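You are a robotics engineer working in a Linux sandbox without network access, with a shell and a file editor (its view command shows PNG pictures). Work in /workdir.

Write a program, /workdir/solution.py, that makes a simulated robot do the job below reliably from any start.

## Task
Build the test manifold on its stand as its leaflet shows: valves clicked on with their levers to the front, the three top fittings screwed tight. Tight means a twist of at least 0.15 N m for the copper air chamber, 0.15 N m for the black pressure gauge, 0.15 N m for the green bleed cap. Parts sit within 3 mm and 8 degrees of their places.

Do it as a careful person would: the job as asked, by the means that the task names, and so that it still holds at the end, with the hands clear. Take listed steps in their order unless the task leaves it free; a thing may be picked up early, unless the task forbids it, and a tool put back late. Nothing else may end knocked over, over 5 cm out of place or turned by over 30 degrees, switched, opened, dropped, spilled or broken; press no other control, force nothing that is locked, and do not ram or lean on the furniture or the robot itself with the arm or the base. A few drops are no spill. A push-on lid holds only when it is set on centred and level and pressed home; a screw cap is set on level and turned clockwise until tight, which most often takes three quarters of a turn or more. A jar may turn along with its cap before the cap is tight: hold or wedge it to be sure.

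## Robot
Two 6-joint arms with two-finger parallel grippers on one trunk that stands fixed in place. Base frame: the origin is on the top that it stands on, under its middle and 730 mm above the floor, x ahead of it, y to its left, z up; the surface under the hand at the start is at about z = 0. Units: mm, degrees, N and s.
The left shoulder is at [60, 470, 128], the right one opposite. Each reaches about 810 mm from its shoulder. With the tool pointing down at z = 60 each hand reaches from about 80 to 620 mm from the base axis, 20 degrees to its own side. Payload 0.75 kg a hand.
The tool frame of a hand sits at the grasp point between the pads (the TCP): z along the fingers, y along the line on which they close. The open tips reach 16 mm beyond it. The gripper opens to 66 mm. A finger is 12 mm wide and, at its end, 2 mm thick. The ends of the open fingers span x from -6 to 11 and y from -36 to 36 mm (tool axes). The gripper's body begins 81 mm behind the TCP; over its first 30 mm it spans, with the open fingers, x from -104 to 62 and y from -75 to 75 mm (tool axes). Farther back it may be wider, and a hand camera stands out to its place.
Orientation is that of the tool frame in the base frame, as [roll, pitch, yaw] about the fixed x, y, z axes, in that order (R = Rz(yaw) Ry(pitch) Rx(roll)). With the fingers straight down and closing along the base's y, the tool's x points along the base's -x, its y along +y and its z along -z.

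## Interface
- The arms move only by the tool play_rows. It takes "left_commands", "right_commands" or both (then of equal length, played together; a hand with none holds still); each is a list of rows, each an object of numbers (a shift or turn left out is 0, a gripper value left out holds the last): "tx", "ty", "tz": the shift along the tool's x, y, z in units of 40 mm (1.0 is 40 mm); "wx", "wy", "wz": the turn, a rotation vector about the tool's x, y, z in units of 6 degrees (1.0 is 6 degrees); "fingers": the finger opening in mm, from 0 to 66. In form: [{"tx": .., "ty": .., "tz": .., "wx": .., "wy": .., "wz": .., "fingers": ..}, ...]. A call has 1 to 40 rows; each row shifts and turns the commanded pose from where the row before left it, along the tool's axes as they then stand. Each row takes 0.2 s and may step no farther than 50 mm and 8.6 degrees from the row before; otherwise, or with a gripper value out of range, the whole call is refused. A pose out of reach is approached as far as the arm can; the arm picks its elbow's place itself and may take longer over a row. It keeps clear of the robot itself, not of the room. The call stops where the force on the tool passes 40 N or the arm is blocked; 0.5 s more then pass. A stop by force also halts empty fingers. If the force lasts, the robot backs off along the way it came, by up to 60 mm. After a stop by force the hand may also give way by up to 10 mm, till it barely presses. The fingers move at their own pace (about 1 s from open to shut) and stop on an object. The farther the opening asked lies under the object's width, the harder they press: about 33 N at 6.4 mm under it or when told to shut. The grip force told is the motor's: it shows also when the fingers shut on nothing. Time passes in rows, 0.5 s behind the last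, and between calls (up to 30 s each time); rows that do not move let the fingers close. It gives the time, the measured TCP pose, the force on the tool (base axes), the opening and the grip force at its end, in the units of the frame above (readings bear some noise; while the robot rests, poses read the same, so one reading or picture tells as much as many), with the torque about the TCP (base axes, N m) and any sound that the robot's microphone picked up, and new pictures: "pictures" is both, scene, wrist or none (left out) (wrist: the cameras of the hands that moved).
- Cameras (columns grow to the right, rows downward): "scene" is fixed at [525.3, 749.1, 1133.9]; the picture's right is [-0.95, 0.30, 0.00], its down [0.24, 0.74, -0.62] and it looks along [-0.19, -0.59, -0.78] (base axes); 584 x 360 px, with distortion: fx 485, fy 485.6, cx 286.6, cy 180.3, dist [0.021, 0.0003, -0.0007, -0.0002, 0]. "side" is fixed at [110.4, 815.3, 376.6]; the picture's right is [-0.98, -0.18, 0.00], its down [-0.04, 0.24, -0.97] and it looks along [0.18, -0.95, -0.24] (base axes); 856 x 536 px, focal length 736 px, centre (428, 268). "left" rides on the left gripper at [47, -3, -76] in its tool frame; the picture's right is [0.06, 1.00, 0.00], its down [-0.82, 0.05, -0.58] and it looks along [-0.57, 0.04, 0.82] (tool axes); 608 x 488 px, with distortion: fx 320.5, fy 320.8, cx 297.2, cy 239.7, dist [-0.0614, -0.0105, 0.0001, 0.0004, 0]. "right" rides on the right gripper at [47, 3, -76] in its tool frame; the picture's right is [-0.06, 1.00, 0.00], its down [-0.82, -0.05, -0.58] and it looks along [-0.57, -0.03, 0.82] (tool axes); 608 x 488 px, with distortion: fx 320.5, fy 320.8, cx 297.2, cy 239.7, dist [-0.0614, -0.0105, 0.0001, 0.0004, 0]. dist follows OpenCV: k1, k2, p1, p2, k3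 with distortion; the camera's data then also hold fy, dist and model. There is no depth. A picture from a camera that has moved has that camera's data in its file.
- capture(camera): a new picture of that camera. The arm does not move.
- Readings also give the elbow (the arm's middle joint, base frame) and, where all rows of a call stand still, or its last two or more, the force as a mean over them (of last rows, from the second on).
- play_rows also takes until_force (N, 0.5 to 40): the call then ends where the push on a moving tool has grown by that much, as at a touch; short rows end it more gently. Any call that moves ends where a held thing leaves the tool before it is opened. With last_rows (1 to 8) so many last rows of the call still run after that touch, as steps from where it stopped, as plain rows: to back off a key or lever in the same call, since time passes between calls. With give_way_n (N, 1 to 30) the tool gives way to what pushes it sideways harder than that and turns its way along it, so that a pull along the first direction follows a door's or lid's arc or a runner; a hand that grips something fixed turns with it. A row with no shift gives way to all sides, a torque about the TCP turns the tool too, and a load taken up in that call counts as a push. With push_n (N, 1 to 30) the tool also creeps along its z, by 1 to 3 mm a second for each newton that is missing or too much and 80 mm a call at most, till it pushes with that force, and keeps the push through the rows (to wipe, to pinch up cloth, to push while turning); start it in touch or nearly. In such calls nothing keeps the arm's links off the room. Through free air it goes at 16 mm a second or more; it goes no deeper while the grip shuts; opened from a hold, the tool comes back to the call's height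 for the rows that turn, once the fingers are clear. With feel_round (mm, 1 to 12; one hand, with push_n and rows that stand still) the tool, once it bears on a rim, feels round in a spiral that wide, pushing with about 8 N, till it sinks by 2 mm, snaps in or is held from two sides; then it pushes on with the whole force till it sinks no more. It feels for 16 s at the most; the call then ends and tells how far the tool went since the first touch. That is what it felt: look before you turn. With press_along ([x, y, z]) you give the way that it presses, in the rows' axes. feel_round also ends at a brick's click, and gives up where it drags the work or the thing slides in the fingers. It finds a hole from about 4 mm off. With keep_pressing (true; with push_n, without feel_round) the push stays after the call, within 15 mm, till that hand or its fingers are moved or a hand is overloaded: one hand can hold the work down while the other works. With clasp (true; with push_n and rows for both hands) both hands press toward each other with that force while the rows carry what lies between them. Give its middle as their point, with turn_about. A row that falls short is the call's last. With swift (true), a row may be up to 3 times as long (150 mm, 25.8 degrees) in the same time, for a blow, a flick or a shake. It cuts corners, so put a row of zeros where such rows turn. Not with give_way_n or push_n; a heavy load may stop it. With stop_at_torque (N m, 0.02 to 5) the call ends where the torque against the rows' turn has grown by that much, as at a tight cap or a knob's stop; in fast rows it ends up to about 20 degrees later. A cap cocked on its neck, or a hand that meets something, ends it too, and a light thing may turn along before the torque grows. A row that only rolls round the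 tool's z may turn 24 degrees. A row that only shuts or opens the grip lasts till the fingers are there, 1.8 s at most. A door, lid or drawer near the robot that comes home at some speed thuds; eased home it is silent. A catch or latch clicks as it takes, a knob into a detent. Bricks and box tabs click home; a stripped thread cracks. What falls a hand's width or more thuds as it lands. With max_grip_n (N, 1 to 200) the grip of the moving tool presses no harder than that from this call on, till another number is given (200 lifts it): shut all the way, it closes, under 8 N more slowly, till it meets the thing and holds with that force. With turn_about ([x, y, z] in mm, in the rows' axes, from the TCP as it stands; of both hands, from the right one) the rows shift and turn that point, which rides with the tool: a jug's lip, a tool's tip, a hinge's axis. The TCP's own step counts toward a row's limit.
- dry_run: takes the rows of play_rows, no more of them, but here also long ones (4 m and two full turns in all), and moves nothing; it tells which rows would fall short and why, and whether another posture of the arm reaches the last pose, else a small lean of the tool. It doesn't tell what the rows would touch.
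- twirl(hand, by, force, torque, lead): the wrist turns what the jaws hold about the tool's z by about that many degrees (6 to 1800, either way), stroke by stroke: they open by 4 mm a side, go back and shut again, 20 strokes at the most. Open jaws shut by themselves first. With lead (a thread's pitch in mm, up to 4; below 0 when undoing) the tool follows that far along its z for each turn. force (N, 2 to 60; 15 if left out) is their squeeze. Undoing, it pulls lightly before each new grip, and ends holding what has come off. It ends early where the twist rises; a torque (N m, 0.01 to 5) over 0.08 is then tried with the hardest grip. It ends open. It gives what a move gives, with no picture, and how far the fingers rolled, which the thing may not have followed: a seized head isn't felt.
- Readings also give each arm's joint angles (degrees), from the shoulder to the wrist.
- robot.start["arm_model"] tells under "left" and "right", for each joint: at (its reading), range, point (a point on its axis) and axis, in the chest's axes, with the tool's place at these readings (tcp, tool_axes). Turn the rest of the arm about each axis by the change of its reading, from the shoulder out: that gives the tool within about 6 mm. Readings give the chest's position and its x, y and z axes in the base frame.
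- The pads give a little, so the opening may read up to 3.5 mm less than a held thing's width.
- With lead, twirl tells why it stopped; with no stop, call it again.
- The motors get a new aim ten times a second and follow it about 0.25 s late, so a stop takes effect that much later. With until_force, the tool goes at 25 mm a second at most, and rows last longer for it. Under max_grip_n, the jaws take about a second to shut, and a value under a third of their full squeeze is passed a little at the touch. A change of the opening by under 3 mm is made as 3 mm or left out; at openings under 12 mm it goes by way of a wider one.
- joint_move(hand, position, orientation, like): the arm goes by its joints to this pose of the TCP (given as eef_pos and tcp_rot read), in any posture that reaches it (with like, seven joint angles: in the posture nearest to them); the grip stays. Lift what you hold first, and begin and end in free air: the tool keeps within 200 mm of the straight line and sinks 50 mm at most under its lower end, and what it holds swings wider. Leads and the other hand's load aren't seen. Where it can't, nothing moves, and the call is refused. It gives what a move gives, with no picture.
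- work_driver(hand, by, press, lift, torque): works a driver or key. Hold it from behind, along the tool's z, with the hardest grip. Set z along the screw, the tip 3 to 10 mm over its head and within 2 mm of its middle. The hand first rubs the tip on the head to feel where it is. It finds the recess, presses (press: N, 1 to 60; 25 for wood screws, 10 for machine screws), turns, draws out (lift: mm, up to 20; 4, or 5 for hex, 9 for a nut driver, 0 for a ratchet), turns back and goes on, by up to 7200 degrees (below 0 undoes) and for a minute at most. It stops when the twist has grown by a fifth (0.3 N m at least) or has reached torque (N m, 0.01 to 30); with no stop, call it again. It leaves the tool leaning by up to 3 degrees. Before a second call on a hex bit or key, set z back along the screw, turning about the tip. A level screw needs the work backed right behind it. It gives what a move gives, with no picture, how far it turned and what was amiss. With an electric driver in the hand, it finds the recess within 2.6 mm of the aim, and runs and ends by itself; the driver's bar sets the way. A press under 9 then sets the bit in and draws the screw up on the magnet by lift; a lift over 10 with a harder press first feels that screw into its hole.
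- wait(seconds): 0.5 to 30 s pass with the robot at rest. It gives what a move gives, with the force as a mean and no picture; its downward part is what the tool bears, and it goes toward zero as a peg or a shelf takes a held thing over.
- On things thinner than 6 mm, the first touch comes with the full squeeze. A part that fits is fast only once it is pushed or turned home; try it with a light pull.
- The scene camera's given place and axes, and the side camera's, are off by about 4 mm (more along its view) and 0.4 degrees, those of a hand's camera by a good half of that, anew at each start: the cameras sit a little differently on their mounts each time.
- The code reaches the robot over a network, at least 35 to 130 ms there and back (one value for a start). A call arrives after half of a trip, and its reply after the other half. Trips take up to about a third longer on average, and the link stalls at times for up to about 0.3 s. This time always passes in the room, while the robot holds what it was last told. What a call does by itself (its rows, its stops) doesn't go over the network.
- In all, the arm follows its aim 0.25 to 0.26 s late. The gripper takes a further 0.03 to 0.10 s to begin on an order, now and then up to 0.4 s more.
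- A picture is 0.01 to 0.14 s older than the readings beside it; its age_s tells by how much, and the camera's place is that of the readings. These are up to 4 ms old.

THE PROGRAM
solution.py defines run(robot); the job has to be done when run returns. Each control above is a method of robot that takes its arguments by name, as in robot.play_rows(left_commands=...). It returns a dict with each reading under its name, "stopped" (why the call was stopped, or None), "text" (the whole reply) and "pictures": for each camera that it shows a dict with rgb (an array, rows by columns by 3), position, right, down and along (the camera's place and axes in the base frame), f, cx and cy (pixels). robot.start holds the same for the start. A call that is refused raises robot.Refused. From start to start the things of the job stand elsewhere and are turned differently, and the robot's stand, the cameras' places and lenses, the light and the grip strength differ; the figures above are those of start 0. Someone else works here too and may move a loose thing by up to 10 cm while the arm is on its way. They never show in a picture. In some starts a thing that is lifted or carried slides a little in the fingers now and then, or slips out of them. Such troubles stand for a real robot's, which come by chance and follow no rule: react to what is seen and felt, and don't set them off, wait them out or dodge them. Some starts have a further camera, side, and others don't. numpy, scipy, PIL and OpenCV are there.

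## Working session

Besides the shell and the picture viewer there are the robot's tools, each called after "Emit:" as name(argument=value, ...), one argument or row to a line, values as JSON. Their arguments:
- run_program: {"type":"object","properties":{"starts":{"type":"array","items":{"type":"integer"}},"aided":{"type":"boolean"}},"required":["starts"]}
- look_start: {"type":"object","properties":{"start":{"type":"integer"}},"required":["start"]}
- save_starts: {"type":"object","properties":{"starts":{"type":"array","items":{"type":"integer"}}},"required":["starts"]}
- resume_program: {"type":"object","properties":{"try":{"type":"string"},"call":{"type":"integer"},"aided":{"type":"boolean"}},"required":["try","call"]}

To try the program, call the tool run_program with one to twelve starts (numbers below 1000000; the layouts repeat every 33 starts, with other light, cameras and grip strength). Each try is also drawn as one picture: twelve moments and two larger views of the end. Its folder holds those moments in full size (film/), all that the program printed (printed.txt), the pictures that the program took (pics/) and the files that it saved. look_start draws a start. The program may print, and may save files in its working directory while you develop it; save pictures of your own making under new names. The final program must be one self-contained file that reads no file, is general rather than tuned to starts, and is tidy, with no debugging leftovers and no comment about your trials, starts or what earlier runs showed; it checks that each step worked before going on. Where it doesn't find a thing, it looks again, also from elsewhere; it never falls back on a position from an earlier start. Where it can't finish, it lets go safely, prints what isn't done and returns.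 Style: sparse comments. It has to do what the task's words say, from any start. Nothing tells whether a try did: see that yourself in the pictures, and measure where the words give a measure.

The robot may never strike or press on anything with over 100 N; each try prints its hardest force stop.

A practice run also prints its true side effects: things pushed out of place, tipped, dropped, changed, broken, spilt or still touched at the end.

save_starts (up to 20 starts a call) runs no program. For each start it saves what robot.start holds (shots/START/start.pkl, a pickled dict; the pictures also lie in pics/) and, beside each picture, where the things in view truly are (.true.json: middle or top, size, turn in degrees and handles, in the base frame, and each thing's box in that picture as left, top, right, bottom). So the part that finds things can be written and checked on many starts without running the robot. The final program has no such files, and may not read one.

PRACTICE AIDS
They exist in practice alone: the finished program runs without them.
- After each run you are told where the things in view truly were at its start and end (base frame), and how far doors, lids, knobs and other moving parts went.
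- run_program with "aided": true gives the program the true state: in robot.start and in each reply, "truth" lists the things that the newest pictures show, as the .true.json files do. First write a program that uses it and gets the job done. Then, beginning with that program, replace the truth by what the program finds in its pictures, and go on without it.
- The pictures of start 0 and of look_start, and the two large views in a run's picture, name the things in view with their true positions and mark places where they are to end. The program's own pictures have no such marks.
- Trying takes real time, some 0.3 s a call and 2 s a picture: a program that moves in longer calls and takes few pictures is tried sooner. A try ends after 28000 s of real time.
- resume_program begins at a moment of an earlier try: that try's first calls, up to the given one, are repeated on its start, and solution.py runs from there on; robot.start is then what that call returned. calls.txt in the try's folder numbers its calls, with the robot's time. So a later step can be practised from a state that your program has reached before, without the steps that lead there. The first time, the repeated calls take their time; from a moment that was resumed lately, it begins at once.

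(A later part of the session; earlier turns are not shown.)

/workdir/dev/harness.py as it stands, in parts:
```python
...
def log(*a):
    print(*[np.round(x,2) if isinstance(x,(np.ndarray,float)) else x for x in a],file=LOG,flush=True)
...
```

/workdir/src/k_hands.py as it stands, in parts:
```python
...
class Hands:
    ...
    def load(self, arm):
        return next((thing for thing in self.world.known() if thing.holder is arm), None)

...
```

```bash
cd /workdir; awk '/checkpoint step8/,/checkpoint step10/' runs/029_start3/log.txt | cut -c1-210 | grep -v "  turn" | head -90; cat dev/mos.py; ls runs/029_start3 | grep -v "^p[0-9]"; cat runs/029_start3/printed.txt | tail
```

```text
checkpoint step8 685 1156.5 real 1759 cpu 125
  photo 93 review call 691 yellow 0.90/116/0.4 blue 0.89/80/0.5 pipe1* 0.86/28/0.6 pipe2 0.92/61/0.4 pipe3 0.81/36/0.5 sleeve1 0.88/56/0.4 sleeve2 0.87/64/0.6
  photo 94 review call 691 yellow 0.84/105/0.7 blue 0.85/67/0.3 pipe1 0.86/27/1.1 pipe2 0.93/54/0.3 pipe3* 0.88/27/0.5 sleeve1 0.92/60/0.4 sleeve2 0.92/44/1.2
  error red 0.39 -0.11 0.51
  error yellow 0.24 -0.09 3.17
  error blue 0.58 0.03 0.92
  error pipe 1 0.88 -0.35 1.92
  error pipe 2 0.65 -0.19 0.7
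  error pipe 3 1.84 -0.09 3.4
  error sleeve 1 0.26 -0.0 0.08
  error sleeve 2 0.83 0.12 0.69
  pick header 0.85 right (12.8, 0, 105, 0, 12)
  photo 95 sight call 694 header 0.77/124/1.8
  grip header 25.6 26.7 33.6
  photo 96 load call 702 header 0.87/125/1.8
  onward 0.24 None [-4.33  0.35  7.08] [ 0.23 -0.01 -0.97]
checkpoint hover 703 1202.1 real 1810 cpu 130
  peck (0, 0)
  photo 97 load call 706 header 0.59/132/2.8
  push 0 25.0 [-0.73  0.44] [-0.    0.01] [ 3.37  3.66 -1.13]
  push 0.0 24.99 [-0.4   0.54] [-0.01 -0.  ] [2.31 3.29 1.63]
  push 1.5 25.01 [-0.55 -0.19] [-0.   -0.01] [1.16 1.84 1.63]
  push 3.0 25.0 [-0.55 -0.09] [-0.   -0.01] [1.53 1.98 1.19]
  push 4.5 24.92 [-1.37 -0.55] [ 0. -0.] [-0.6  -0.52 -4.04]
  push 0 25.02 [-1.98 -1.68] [0. 0.] [-1.28 -1.25 -5.43]
  push 0 27.51 [-0.89 -1.24] [ 0. -0.] [-3.02 -2.47 -5.9 ]
  push 6.0 23.81 [0.5  0.49] [ 0. -0.] [-1.53 -2.02 -4.58]
  peck (0, 0)
  push 0 27.4 [ 0.58 -0.52] [0. 0.] [-1.38 -1.53 -5.6 ]
  push 0.0 27.6 [0.96 0.15] [-0. -0.] [ 0.51 -0.23 -4.31]
  push 1.5 27.39 [1.61 0.79] [-0.01 -0.  ] [ 1.39  1.23 -3.04]
  push 3.0 27.3 [0.96 1.27] [-0.   -0.01] [ 0.75  0.71 -3.64]
  push 4.5 27.5 [ 0.38 -0.22] [0. 0.] [-0.75 -0.99 -4.18]
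  push 6.0 26.91 [-0.77 -0.39] [0. 0.] [-0.38 -0.43 -3.79]
  peck (0, 0)
  photo 98 load call 726 pipe3 0.91/19/0.3 red 0.92/84/0.3 yellow 0.83/86/0.7 blue 0.82/56/0.4 sleeve1 0.91/51/0.2 sleeve2 0.92/35/0.2 header 0.76/119/3.7
  photo 99 load call 727 header 0.68/131/1.0
  push 0 33.86 [-0.4 -2.6] [-0.01 -0.01] [-2.6  -2.91 -5.88]
  push 1.5 34.06 [-0.35 -2.7 ] [0. 0.] [-2.59 -3.01 -5.85]
  push 3.0 33.05 [-0.24 -1.26] [0.   0.01] [-2.76 -3.37 -6.14]
  push 3.0 32.65 [0.45 1.04] [ 0. -0.] [-0.21 -0.37 -4.32]
  push 4.5 32.25 [1.01 1.51] [-0. -0.] [ 0.61  0.86 -3.21]
  push 6.0 30.25 [0.71 1.06] [ 0. -0.] [ 1.01  0.89 -3.09]
  push 6.0 27.75 [0.79 0.42] [0. 0.] [ 0.74  0.72 -2.95]
  push 5.25 24.65 [0.39 0.65] [0. 0.] [ 1.53  1.3  -3.04]
  push 4.5 22.45 [-0.41  0.  ] [0.01 0.01] [ 1.82  1.74 -3.17]
  peck (0, 0)
  push 0 23.35 [-0.77 -0.14] [0. 0.] [ 3.44  3.4  -2.74]
  push 0.0 19.95 [-0.2   0.25] [0. 0.] [ 3.39  3.4  -2.74]
  push 0.0 15.15 [-0.31 -0.29] [0.   0.01] [ 3.63  3.53 -3.47]
  push 0 9.15 [-0.5   1.65] [ 0. -0.] [ 2.39  2.98 -2.63]
  push 0 5.95 [-0.1   0.87] [ 0. -0.] [ 2.41  2.96 -2.75]
  photo 100 load call 744 pipe2 0.78/28/0.3 red 0.91/84/0.7 yellow 0.84/86/0.5 blue 0.84/56/0.2 sleeve1 0.96/51/0.6 sleeve2 0.92/35/0.2 header 0.88/113/0.4
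  photo 101 load call 745 header* 0.67/127/0.7
  entered 7.18 [-0.78 -0.45]
  push 0 1.75 [ 1.01 -0.75] [-0. -0.] [2.14 2.89 2.85]
  push 0 1.75 [ 0.98 -0.76] [-0. -0.] [1.97 3.05 2.84]
  push 4 1.65 [ 0.39 -0.42] [-0.   -0.01] [1.67 2.44 4.78]
  push 8 1.65 [ 0.2  -0.42] [-0.   -0.01] [0.59 1.08 6.11]
  push 12 1.65 [-0.01 -0.32] [-0.   -0.01] [0.61 0.93 9.49]
  photo 102 sight call 754 header 0.80/130/2.3
  error header 2.18 4.94 1.67
  photo 103 sight call 757 pipe2 0.78/30/0.3 red 0.91/86/0.8 yellow 0.77/118/0.4 blue 0.89/93/0.7 sleeve1 0.93/50/0.5 sleeve2 0.93/46/0.5 header* 0.81/178/2.4
  error header 1.04 -0.03 1.82
checkpoint step9 757 1276.9 real 1930 cpu 134
  pick cap 0.26 right (15.1, 7, 0, 0)
  photo 104 sight call 759 cap 1.00/58/0.8
  grip cap 30.2 28.5 33.0
  photo 105 load call 765 cap 0.84/37/0.4
  onward 0.16 None [ 2.24 -0.04 14.76] [ 0. -0. -1.]
checkpoint hover 766 1299.0 real 1955 cpu 135
  peck (0, 0)
  photo 106 load call 769 stand 0.73/178/0.5 header 0.84/38/0.9 yellow 0.85/78/0.9 blue 0.82/33/1.1 sleeve2 0.83/20/0.8 cap 0.82/28/1.1
  push 0 18.48 [1.06 0.47] [-0.01 -0.  ] [1.92 1.39 1.49]
  push 0.0 17.28 [0.52 0.13] [-0.01 -0.  ] [1.6  1.37 0.97]
  push 0.0 16.99 [-0.3   0.88] [-0. -0.] [1.4  1.02 0.83]
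  push 1.5 14.39 [-0.57  0.31] [0. 0.] [1.7  1.   1.12]
  push 0.75 12.09 [-0.57  0.42] [0. 0.] [1.45 1.31 0.63]
  push 0.0 9.89 [-0.47  0.32] [0. 0.] [1.94 1.5  0.73]
  push 0.0 8.38 [-0.14  0.19] [0. 0.] [1.38 0.97 1.03]
  push 0.0 6.89 [0.19 0.63] [-0.  0.] [1.89 1.07 0.86]
  push 0 1.08 [0.12 0.17] [0. 0.] [1.39 1.25 1.06]
  push 0 -0.52 [0.02 0.27] [0. 0.] [2.08 1.17 0.9 ]
  photo 107 load call 780 stand 0.74/157/0.4 header 0.78/37/0.9 yellow 0.87/83/0.8 blue 0.93/38/0.7 sleeve2 0.87/22/0.5 cap 0.83/29/0.6
  entered -0.73 [0.65 0.82]
  push 0 -1.89 [-2.12 -1.66] [-0. -0.] [-1.77 -0.97 -1.06]
  push 0 -2.2 [-0.56 -0.57] [-0. -0.] [-1.49 -1.11  1.57]
  push 4 -2.42 [ 0.67 -0.48] [-0.  0.] [-1.55 -0.89  4.11]
  photo 108 sight call 818 header 0.90/49/1.5 sleeve2 0.27/12/1.0 cap 0.98/63/1.6
TROUBLE Trouble('the cap is not fast') call 818 ['install']
from common import *
import sys
d=sorted(glob.glob('/workdir/runs/'+sys.argv[1]+('' if 'start' in sys.argv[1] else '*')))[-1];k=float(os.environ.get('K',0.66));H=int(os.environ.get('H',488))
ims=[]
for n in sys.argv[2:]:
    f=glob.glob(d+'/p%03d_*'%int(n))[0];im=cv2.resize(cv2.imread(f)[:H,:,::-1],None,fx=k,fy=k,interpolation=cv2.INTER_AREA);cv2.putText(im,os.path.basename(f)[1:-4],(3,14),0,0.5,(255,255,255));ims.append(im)
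save('m',mosaic(ims,min(len(ims),int(os.environ.get('N',3)))))
calls.pkl
calls.txt
ck_hover_120.pkl
ck_hover_150.pkl
ck_hover_188.pkl
ck_hover_242.pkl
ck_hover_295.pkl
ck_hover_338.pkl
ck_hover_550.pkl
ck_hover_594.pkl
ck_hover_64.pkl
ck_hover_654.pkl
ck_hover_703.pkl
ck_hover_766.pkl
ck_hover_875.pkl
ck_step10_865.pkl
ck_step11_943.pkl
ck_step1_86.pkl
ck_step2_139.pkl
ck_step3_177.pkl
ck_step4_213.pkl
ck_step5_264.pkl
ck_step6_325.pkl
ck_step7_642.pkl
ck_step8_685.pkl
ck_step9_757.pkl
ck_survey_36.pkl
ck_trouble_544.pkl
ck_trouble_586.pkl
ck_trouble_818.pkl
ck_trouble_943.pkl
ck_trouble_945.pkl
ck_trouble_947.pkl
ck_trouble_949.pkl
ck_trouble_951.pkl
ck_trouble_953.pkl
ck_trouble_955.pkl
ck_trouble_957.pkl
film
film.png
log.txt
pics
printed.txt
solution.py
Stopped: there is no way to take the chamber
```

```bash
cd /workdir/dev; H=488 K=0.85 N=3 python mos.py 029_start3 102 103 104 106 107 108
```

```text
(no output)
```

View /workdir/v/m.png

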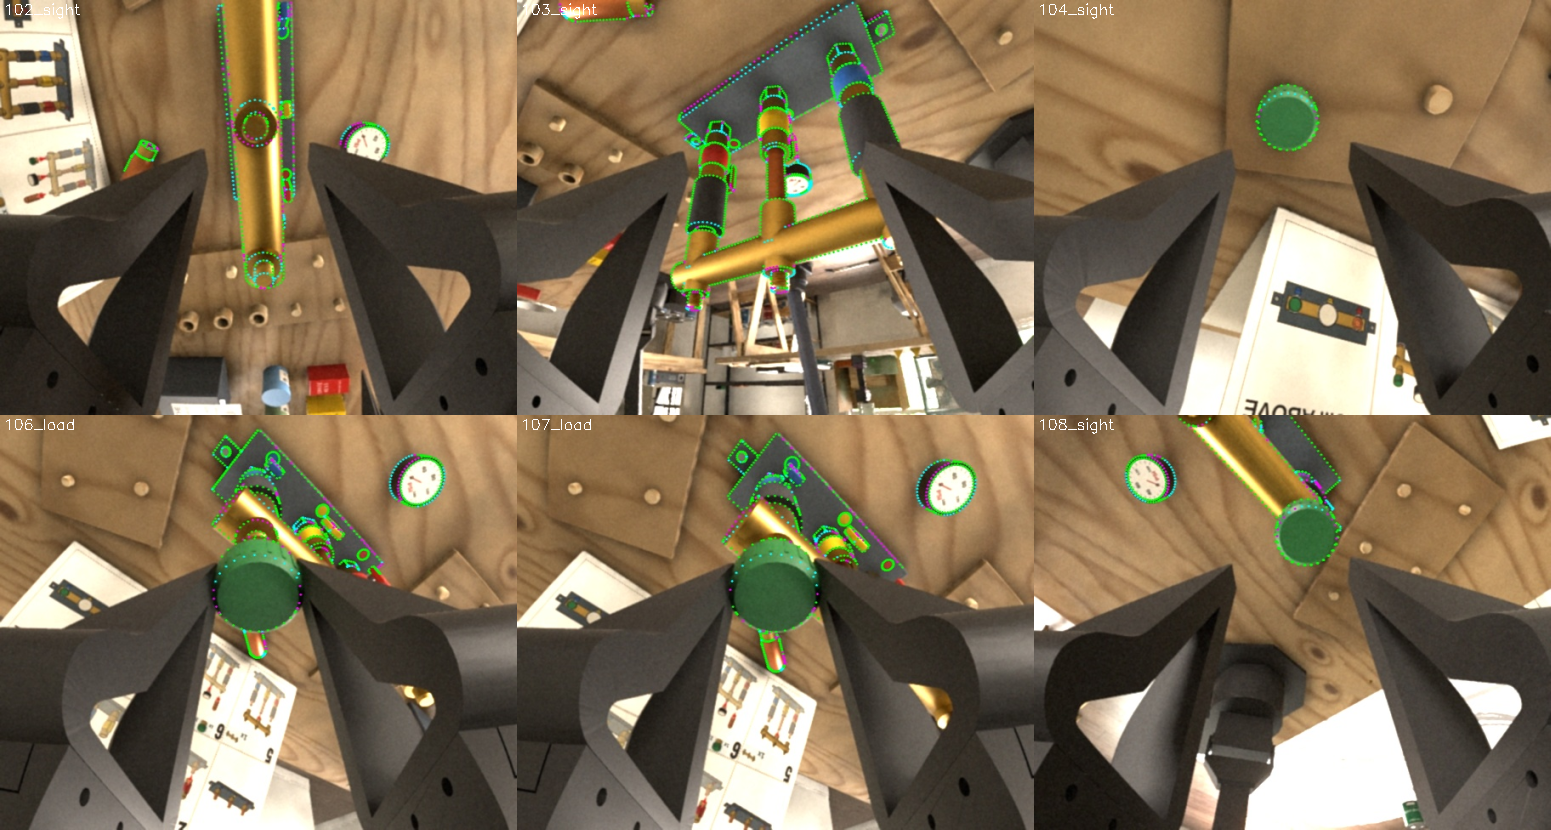

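```bash
cd /workdir; cat > dev/a4.py <<'E'
import glob,re,sys
for f in sorted(glob.glob('/workdir/runs/%s*/log.txt'%sys.argv[1])):
    name=None;P=[];T=[]
    def out():
        if name in('cap','gauge','chamber') and P: print(f.split('/')[-2],name,' '.join(P[-9:]),'| done',T[-1] if T else None)
    for l in open(f):
        w=l.split()
        if not w: continue
        if w[0]=='grip': out();name=w[1];P=[];T=[]
        if w[0]=='push': P.append('%.1f(%s)'%(float(w[2]),l.strip().rstrip(']').split()[-1]))
        if w[0]=='entered': P.append('E')
        if w[0]=='turn': T.append((w[3],w[4]))
    out()
E
python dev/a4.py 029; python dev/a4.py 028; python dev/a4.py 027; grep -n "cap\|gauge\|chamber\|header" src/f_parts.py | head -20
```

```text
029_start1 cap 13.7(1.41) 10.6(0.87) 6.7(1.13) 3.2(4.78) 3.2(4.23) 3.2(1.4) E 3.6(-0.71) 3.4(4.21) | done ('1084.09', '0.26')
029_start1 gauge 13.0(0.77) 10.5(1.11) 7.2(0.75) 5.3(4.46) 5.3(1.79) 5.5(-1.31) E 5.0(7.) 5.0(5.77) | done ('1082.42', '0.26')
029_start1 chamber 14.3(1.74) 12.3(1.78) 7.5(1.81) 6.0(4.54) 6.0(1.08) 6.3(-2.3) E 5.7(6.73) 5.9(9.94) | done ('1069.62', '0.23')
029_start13 cap 13.6(1.09) 1.2(1.09) 0.2(7.31) 0.2(10.61) 0.1(10.85) | done None
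029_start13 cap 14.1(1.69) 11.0(2.01) 6.0(1.69) 2.9(5.11) 2.9(3.95) 2.9(2.72) E 3.4(-0.39) 3.2(3.34) | done ('1082.54', '0.26')
029_start13 gauge 12.5(2.11) 10.3(1.91) 7.2(2.19) 5.7(5.45) 5.6(6.39) 5.7(3.63) E 5.9(1.22) 5.9(3.32) | done ('1091.21', '0.52')
029_start13 chamber 10.7(1.72) 9.8(0.49) 7.9(1.79) 5.7(3.7) 5.5(0.51) 5.8(-3.24) E 5.8(-2.61) 5.6(1.5) | done ('1096.15', '0.31')
029_start2 chamber 11.8(0.09) 1.4(0.29) 0.6(2.52) 0.5(3.74) | done None
029_start3 cap 9.9(0.73) 8.4(1.03) 6.9(0.86) 1.1(1.06) -0.5(0.9) E -1.9(-1.06) -2.2(1.57) -2.4(4.11) | done ('1850.0', '-0.06')
029_start3 cap -1.2(4.25) -1.3(4.81) | done ('1850.0', '0.01')
029_start3 gauge 10.4(0.51) 9.0(0.43) 7.7(0.62) 5.6(3.41) 5.6(-2.25) 5.6(-3.13) E 5.3(-1.27) 5.1(2.94) | done ('1087.44', '0.36')
029_start6 cap 13.6(1.64) 11.6(1.6) 7.5(1.45) 2.6(4.09) 2.6(4.33) 2.7(0.9) E 3.4(-2.25) 3.1(2.45) | done ('1082.6', '0.23')
029_start6 gauge 18.3(1.18) 12.4(0.93) 8.1(1.1) 5.1(3.98) 5.2(4.1) 5.5(0.34) E 5.2(4.08) 5.2(6.76) | done ('1093.72', '0.37')
029_start6 chamber 19.2(-3.1) 19.1(-1.07) 12.7(0.58) 6.7(2.33) 6.8(3.2) 6.9(2.72) E 6.5(3.14) 6.3(3.19) | done ('1086.75', '0.23')
029_start7 cap 11.6(1.22) 9.5(1.21) 7.0(1.18) 3.9(3.64) 3.8(3.71) 3.9(1.47) E 4.7(-2.82) 3.9(0.06) | done ('1083.57', '0.24')
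029_start7 gauge 13.3(-0.28) 11.9(1.55) 8.6(1.36) 5.2(1.01) 5.0(3.85) 5.0(-0.08) E 5.3(5.42) 5.2(5.56) | done ('1085.13', '0.27')
029_start7 chamber 13.0(0.5) 11.1(1.93) 7.9(1.84) 6.5(3.82) 6.7(1.06) 6.7(-0.03) E 6.5(6.13) 6.5(6.21) | done ('1093.71', '0.31')
029_start8 chamber 10.6(0.) 3.8(9.24) 3.8(11.38) 3.8(7.18) | done None
029_start8 cap 21.6(1.17) 13.1(1.31) 10.3(0.97) 3.7(0.78) 3.3(7.01) 3.2(7.51) E 3.5(5.99) 3.5(9.58) | done ('1084.34', '0.26')
029_start8 gauge 10.5(0.35) 10.1(0.9) 6.5(0.27) 5.3(5.26) 5.3(3.22) 5.5(-0.74) E 5.2(-0.34) 5.1(4.47) | done ('1087.01', '0.47')
029_start8 chamber 10.1(1.22) 9.4(1.17) 8.0(1.22) 5.6(3.52) 5.6(3.62) 5.5(1.45) E 4.8(3.09) 5.0(5.92) | done ('1071.59', '0.21')
029_start9 cap 14.0(1.36) 9.2(0.82) 4.6(1.35) 2.3(4.43) 2.3(4.38) 2.3(4.39) E 2.5(4.69) 2.4(6.47) | done ('1085.47', '0.27')
029_start9 gauge 16.3(0.57) 12.6(0.83) 6.2(0.9) 5.1(3.45) 5.1(2.9) 5.3(-1.86) E 5.6(-4.25) 5.5(4.01) | done ('1083.01', '0.23')
029_start9 chamber 14.6(1.94) 12.7(1.84) 9.0(2.48) 7.1(3.03) 6.9(5.25) 7.2(-0.93) E 6.7(6.75) 6.6(10.3) | done ('1084.45', '0.23')
029_start9 chamber 2.3(3.28) 2.3(1.18) | done ('14.67', '0.35')
027_start4 cap 11.7(1.25) 9.3(1.73) 7.3(1.06) 5.2(6.02) 5.2(6.52) 5.1(6.22) E 5.1(6.06) 5.1(6.91) | done ('1084.04', '0.21')
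027_start4 gauge 11.3(0.6) 9.1(0.86) 8.1(0.86) 5.4(5.98) 5.4(6.03) 5.7(-0.18) E 5.4(3.19) 5.2(9.97) | done ('1083.14', '0.27')
027_start4 chamber 13.2(1.79) 13.6(-3.17) 12.6(-0.51) 6.9(2.31) 6.6(8.14) 6.6(6.02) E 7.3(1.73) 7.0(7.) | done ('1085.67', '0.27')
027_start4 chamber 1.2(2.16) 1.1(2.67) | done ('15.5', '0.25')
6:FITTINGS = 'cap', 'gauge', 'chamber'
92:def header_kind():
112:    chamber = Shape().rod(-38.5, -24.5, 11, BRASS).disc(-38.5, 6.5, HOLE)
113:    chamber.lathe([(-24.5, 11.1), (-16, 13.1), (29, 13.1), (34.5, 10.3), (38.8, 3.5)], COPPER)
114:    gauge = Shape().rod(-19, -1.2, 11.2, BRASS).rod(-1.2, 19, 24.7, DARK).disc(19.1, 22.1, WHITE).disc(-19, 6.5, HOLE)
115:    cap = Shape().rod(-14, 1, 11.1, BRASS).lathe([(1, 15), (12, 15.1), (14, 14.2)], GREEN).disc(-14, 6.5, HOLE)
117:        'stand': stand_kind(), 'header': header_kind(),
120:        'chamber': Kind(chamber, [COPPER], rests(38.5, 13.5, yaws=24), 120),
121:        'gauge': Kind(gauge, [WHITE, DARK], rests(19, 22), 120),
122:        'cap': Kind(cap, [GREEN], rests(14, 14)),
```

```bash
cd /workdir; f=$(ls shots/13/*true.json shots/13/*/*true.json 2>/dev/null| head -1); echo $f; python -c "
import json,sys
d=json.load(open('$f'));print(type(d));print(json.dumps(d)[:1500])"; sed -n 85,128p src/f_parts.py
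```

```text
shots/13/pics/000_left.true.json
<class 'dict'>
{"time_s": 0.0, "things": [{"name": "copper pipe", "centre": [474.0, 198.0, 62.0], "size": [16.0, 16.0, 100.0], "yaw": -88.0, "tilt": 0, "foot_top_z": [12.0, 112.0], "box": [251, 203, 272, 272]}, {"name": "copper pipe", "centre": [418.0, 196.0, 62.0], "size": [16.0, 16.0, 100.0], "yaw": -88.0, "tilt": 0, "foot_top_z": [12.0, 112.0], "box": [242, 144, 266, 210]}, {"name": "copper pipe", "centre": [362.0, 194.0, 62.0], "size": [16.0, 16.0, 100.0], "yaw": -88.0, "tilt": 0, "foot_top_z": [12.0, 112.0], "box": [230, 74, 261, 126]}, {"name": "foam pipe sleeve", "centre": [289.0, 273.0, 27.0], "size": [34.0, 34.0, 54.0], "yaw": 140.0, "tilt": 0, "foot_top_z": [0.0, 54.0], "box": [327, -59, 397, 8]}, {"name": "foam pipe sleeve", "centre": [165.0, -58.0, 27.0], "size": [34.0, 34.0, 54.0], "yaw": 157.0, "tilt": 0, "foot_top_z": [0.0, 54.0]}, {"name": "brass header", "centre": [204.0, -287.0, 39.0], "size": [200.0, 27.0, 64.0], "yaw": 179.0, "tilt": 5, "foot_top_z": [-1.0, 79.0]}, {"name": "red shut-off valve", "centre": [337.0, 118.0, 26.0], "size": [32.0, 45.0, 70.0], "yaw": -157.0, "tilt": 90, "foot_top_z": [4.0, 48.0], "box": [99, 3, 203, 100]}, {"name": "yellow shut-off valve", "centre": [147.0, 114.0, 14.0], "size": [32.0, 45.0, 70.0], "yaw": 125.0, "tilt": 90, "foot_top_z": [-8.0, 36.0]}, {"name": "blue shut-off valve", "centre": [461.0, 115.0, 47.0], "size": [32.0, 45.0, 70.0], "yaw": -88.0, "tilt": 0, "foot_top_z": [12.0, 82.0], "box": [175, 203, 193, 247]}, {"name": "copper ai
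        shape.rod(29.6, 48.8, 7.5, COPPER, y * EY).disc(12.1, 6.9, paint, (-28.3, y, 0))
    for k in (1, -1):
        shape.block(corners((-11.1, 11.1), (k * 109.8, k * 131.7), (0, 4.8)), STEEL)
        shape.rod(4.8, 6.4, 4.8, WHITE, k * 122.1 * EY)
    return Kind(shape, [STEEL], [np.eye(4)], 300)


def header_kind():
    shape = Shape().rod(-99.6, 99.6, 12.6, BRASS, (0, 0, 2), EX)
    for x in (-PITCH, 0, PITCH):
        shape.rod(-32, 2, 13.1, BRASS, x * EX).rod(2, 20.3, 10.3, BRASS, x * EX).rod(20.3, 32, 5.1, BRASS, x * EX)
        shape.disc(-32, 8.5, HOLE, x * EX)
    poses = [frame(rz(a) @ rx(b), (0, 0, z)) for a in turns(18, 180) for b, z in ((0, 32), (90, 13), (-90, 13))]
    return Kind(shape, [BRASS], poses, 200, [rx(a) for a in turns(8)])


@functools.cache
def squeezed_sleeve(gap):
    """A sleeve between fingers that stand so far apart."""
    b = min(16.8, max(12.5, gap / 2 + 0.7))
    oval = np.array([((20.2 - b / 5) * math.cos(t), b * math.sin(t), z) for t in np.radians(turns(20)) for z in (-27.3, 27.3)])
    return Kind(Shape().block(oval, DARK).block(oval * (0.548, 0.548, 1.004), HOLE), [DARK], rests(27, 16))


def make_kinds():
    pipe = Shape().rod(-50, 50, 7.6, COPPER).disc(50, 6.7, HOLE).disc(-50, 6.7, HOLE)
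    sleeve = Shape().rod(-27, 27, 16.8, DARK).disc(27, 9.2, HOLE).disc(-27, 9.2, HOLE)
    chamber = Shape().rod(-38.5, -24.5, 11, BRASS).disc(-38.5, 6.5, HOLE)
    chamber.lathe([(-24.5, 11.1), (-16, 13.1), (29, 13.1), (34.5, 10.3), (38.8, 3.5)], COPPER)
    gauge = Shape().rod(-19, -1.2, 11.2, BRASS).rod(-1.2, 19, 24.7, DARK).disc(19.1, 22.1, WHITE).disc(-19, 6.5, HOLE)
    cap = Shape().rod(-14, 1, 11.1, BRASS).lathe([(1, 15), (12, 15.1), (14, 14.2)], GREEN).disc(-14, 6.5, HOLE)
    return {
        'stand': stand_kind(), 'header': header_kind(),
        'red': valve_kind(RED), 'yellow': valve_kind(YELLOW), 'blue': valve_kind(BLUE),
        'pipe': Kind(pipe, [COPPER], rests(50, 8)[1:14]), 'sleeve': Kind(sleeve, [DARK], rests(27, 16)[1:10]),
        'chamber': Kind(chamber, [COPPER], rests(38.5, 13.5, yaws=24), 120),
        'gauge': Kind(gauge, [WHITE, DARK], rests(19, 22), 120),
        'cap': Kind(cap, [GREEN], rests(14, 14)),
    }


CUPS = [(3, 40), (59, 40), (115, 40)]
# each board: where to seek it, its pegs' height, its pegs, its cups
BOARDS = [((230, 470, 20, 270), 30, [(-121, 40), (-56, 40), (-96, -42), (28, -42), (103, -42)], CUPS),
```

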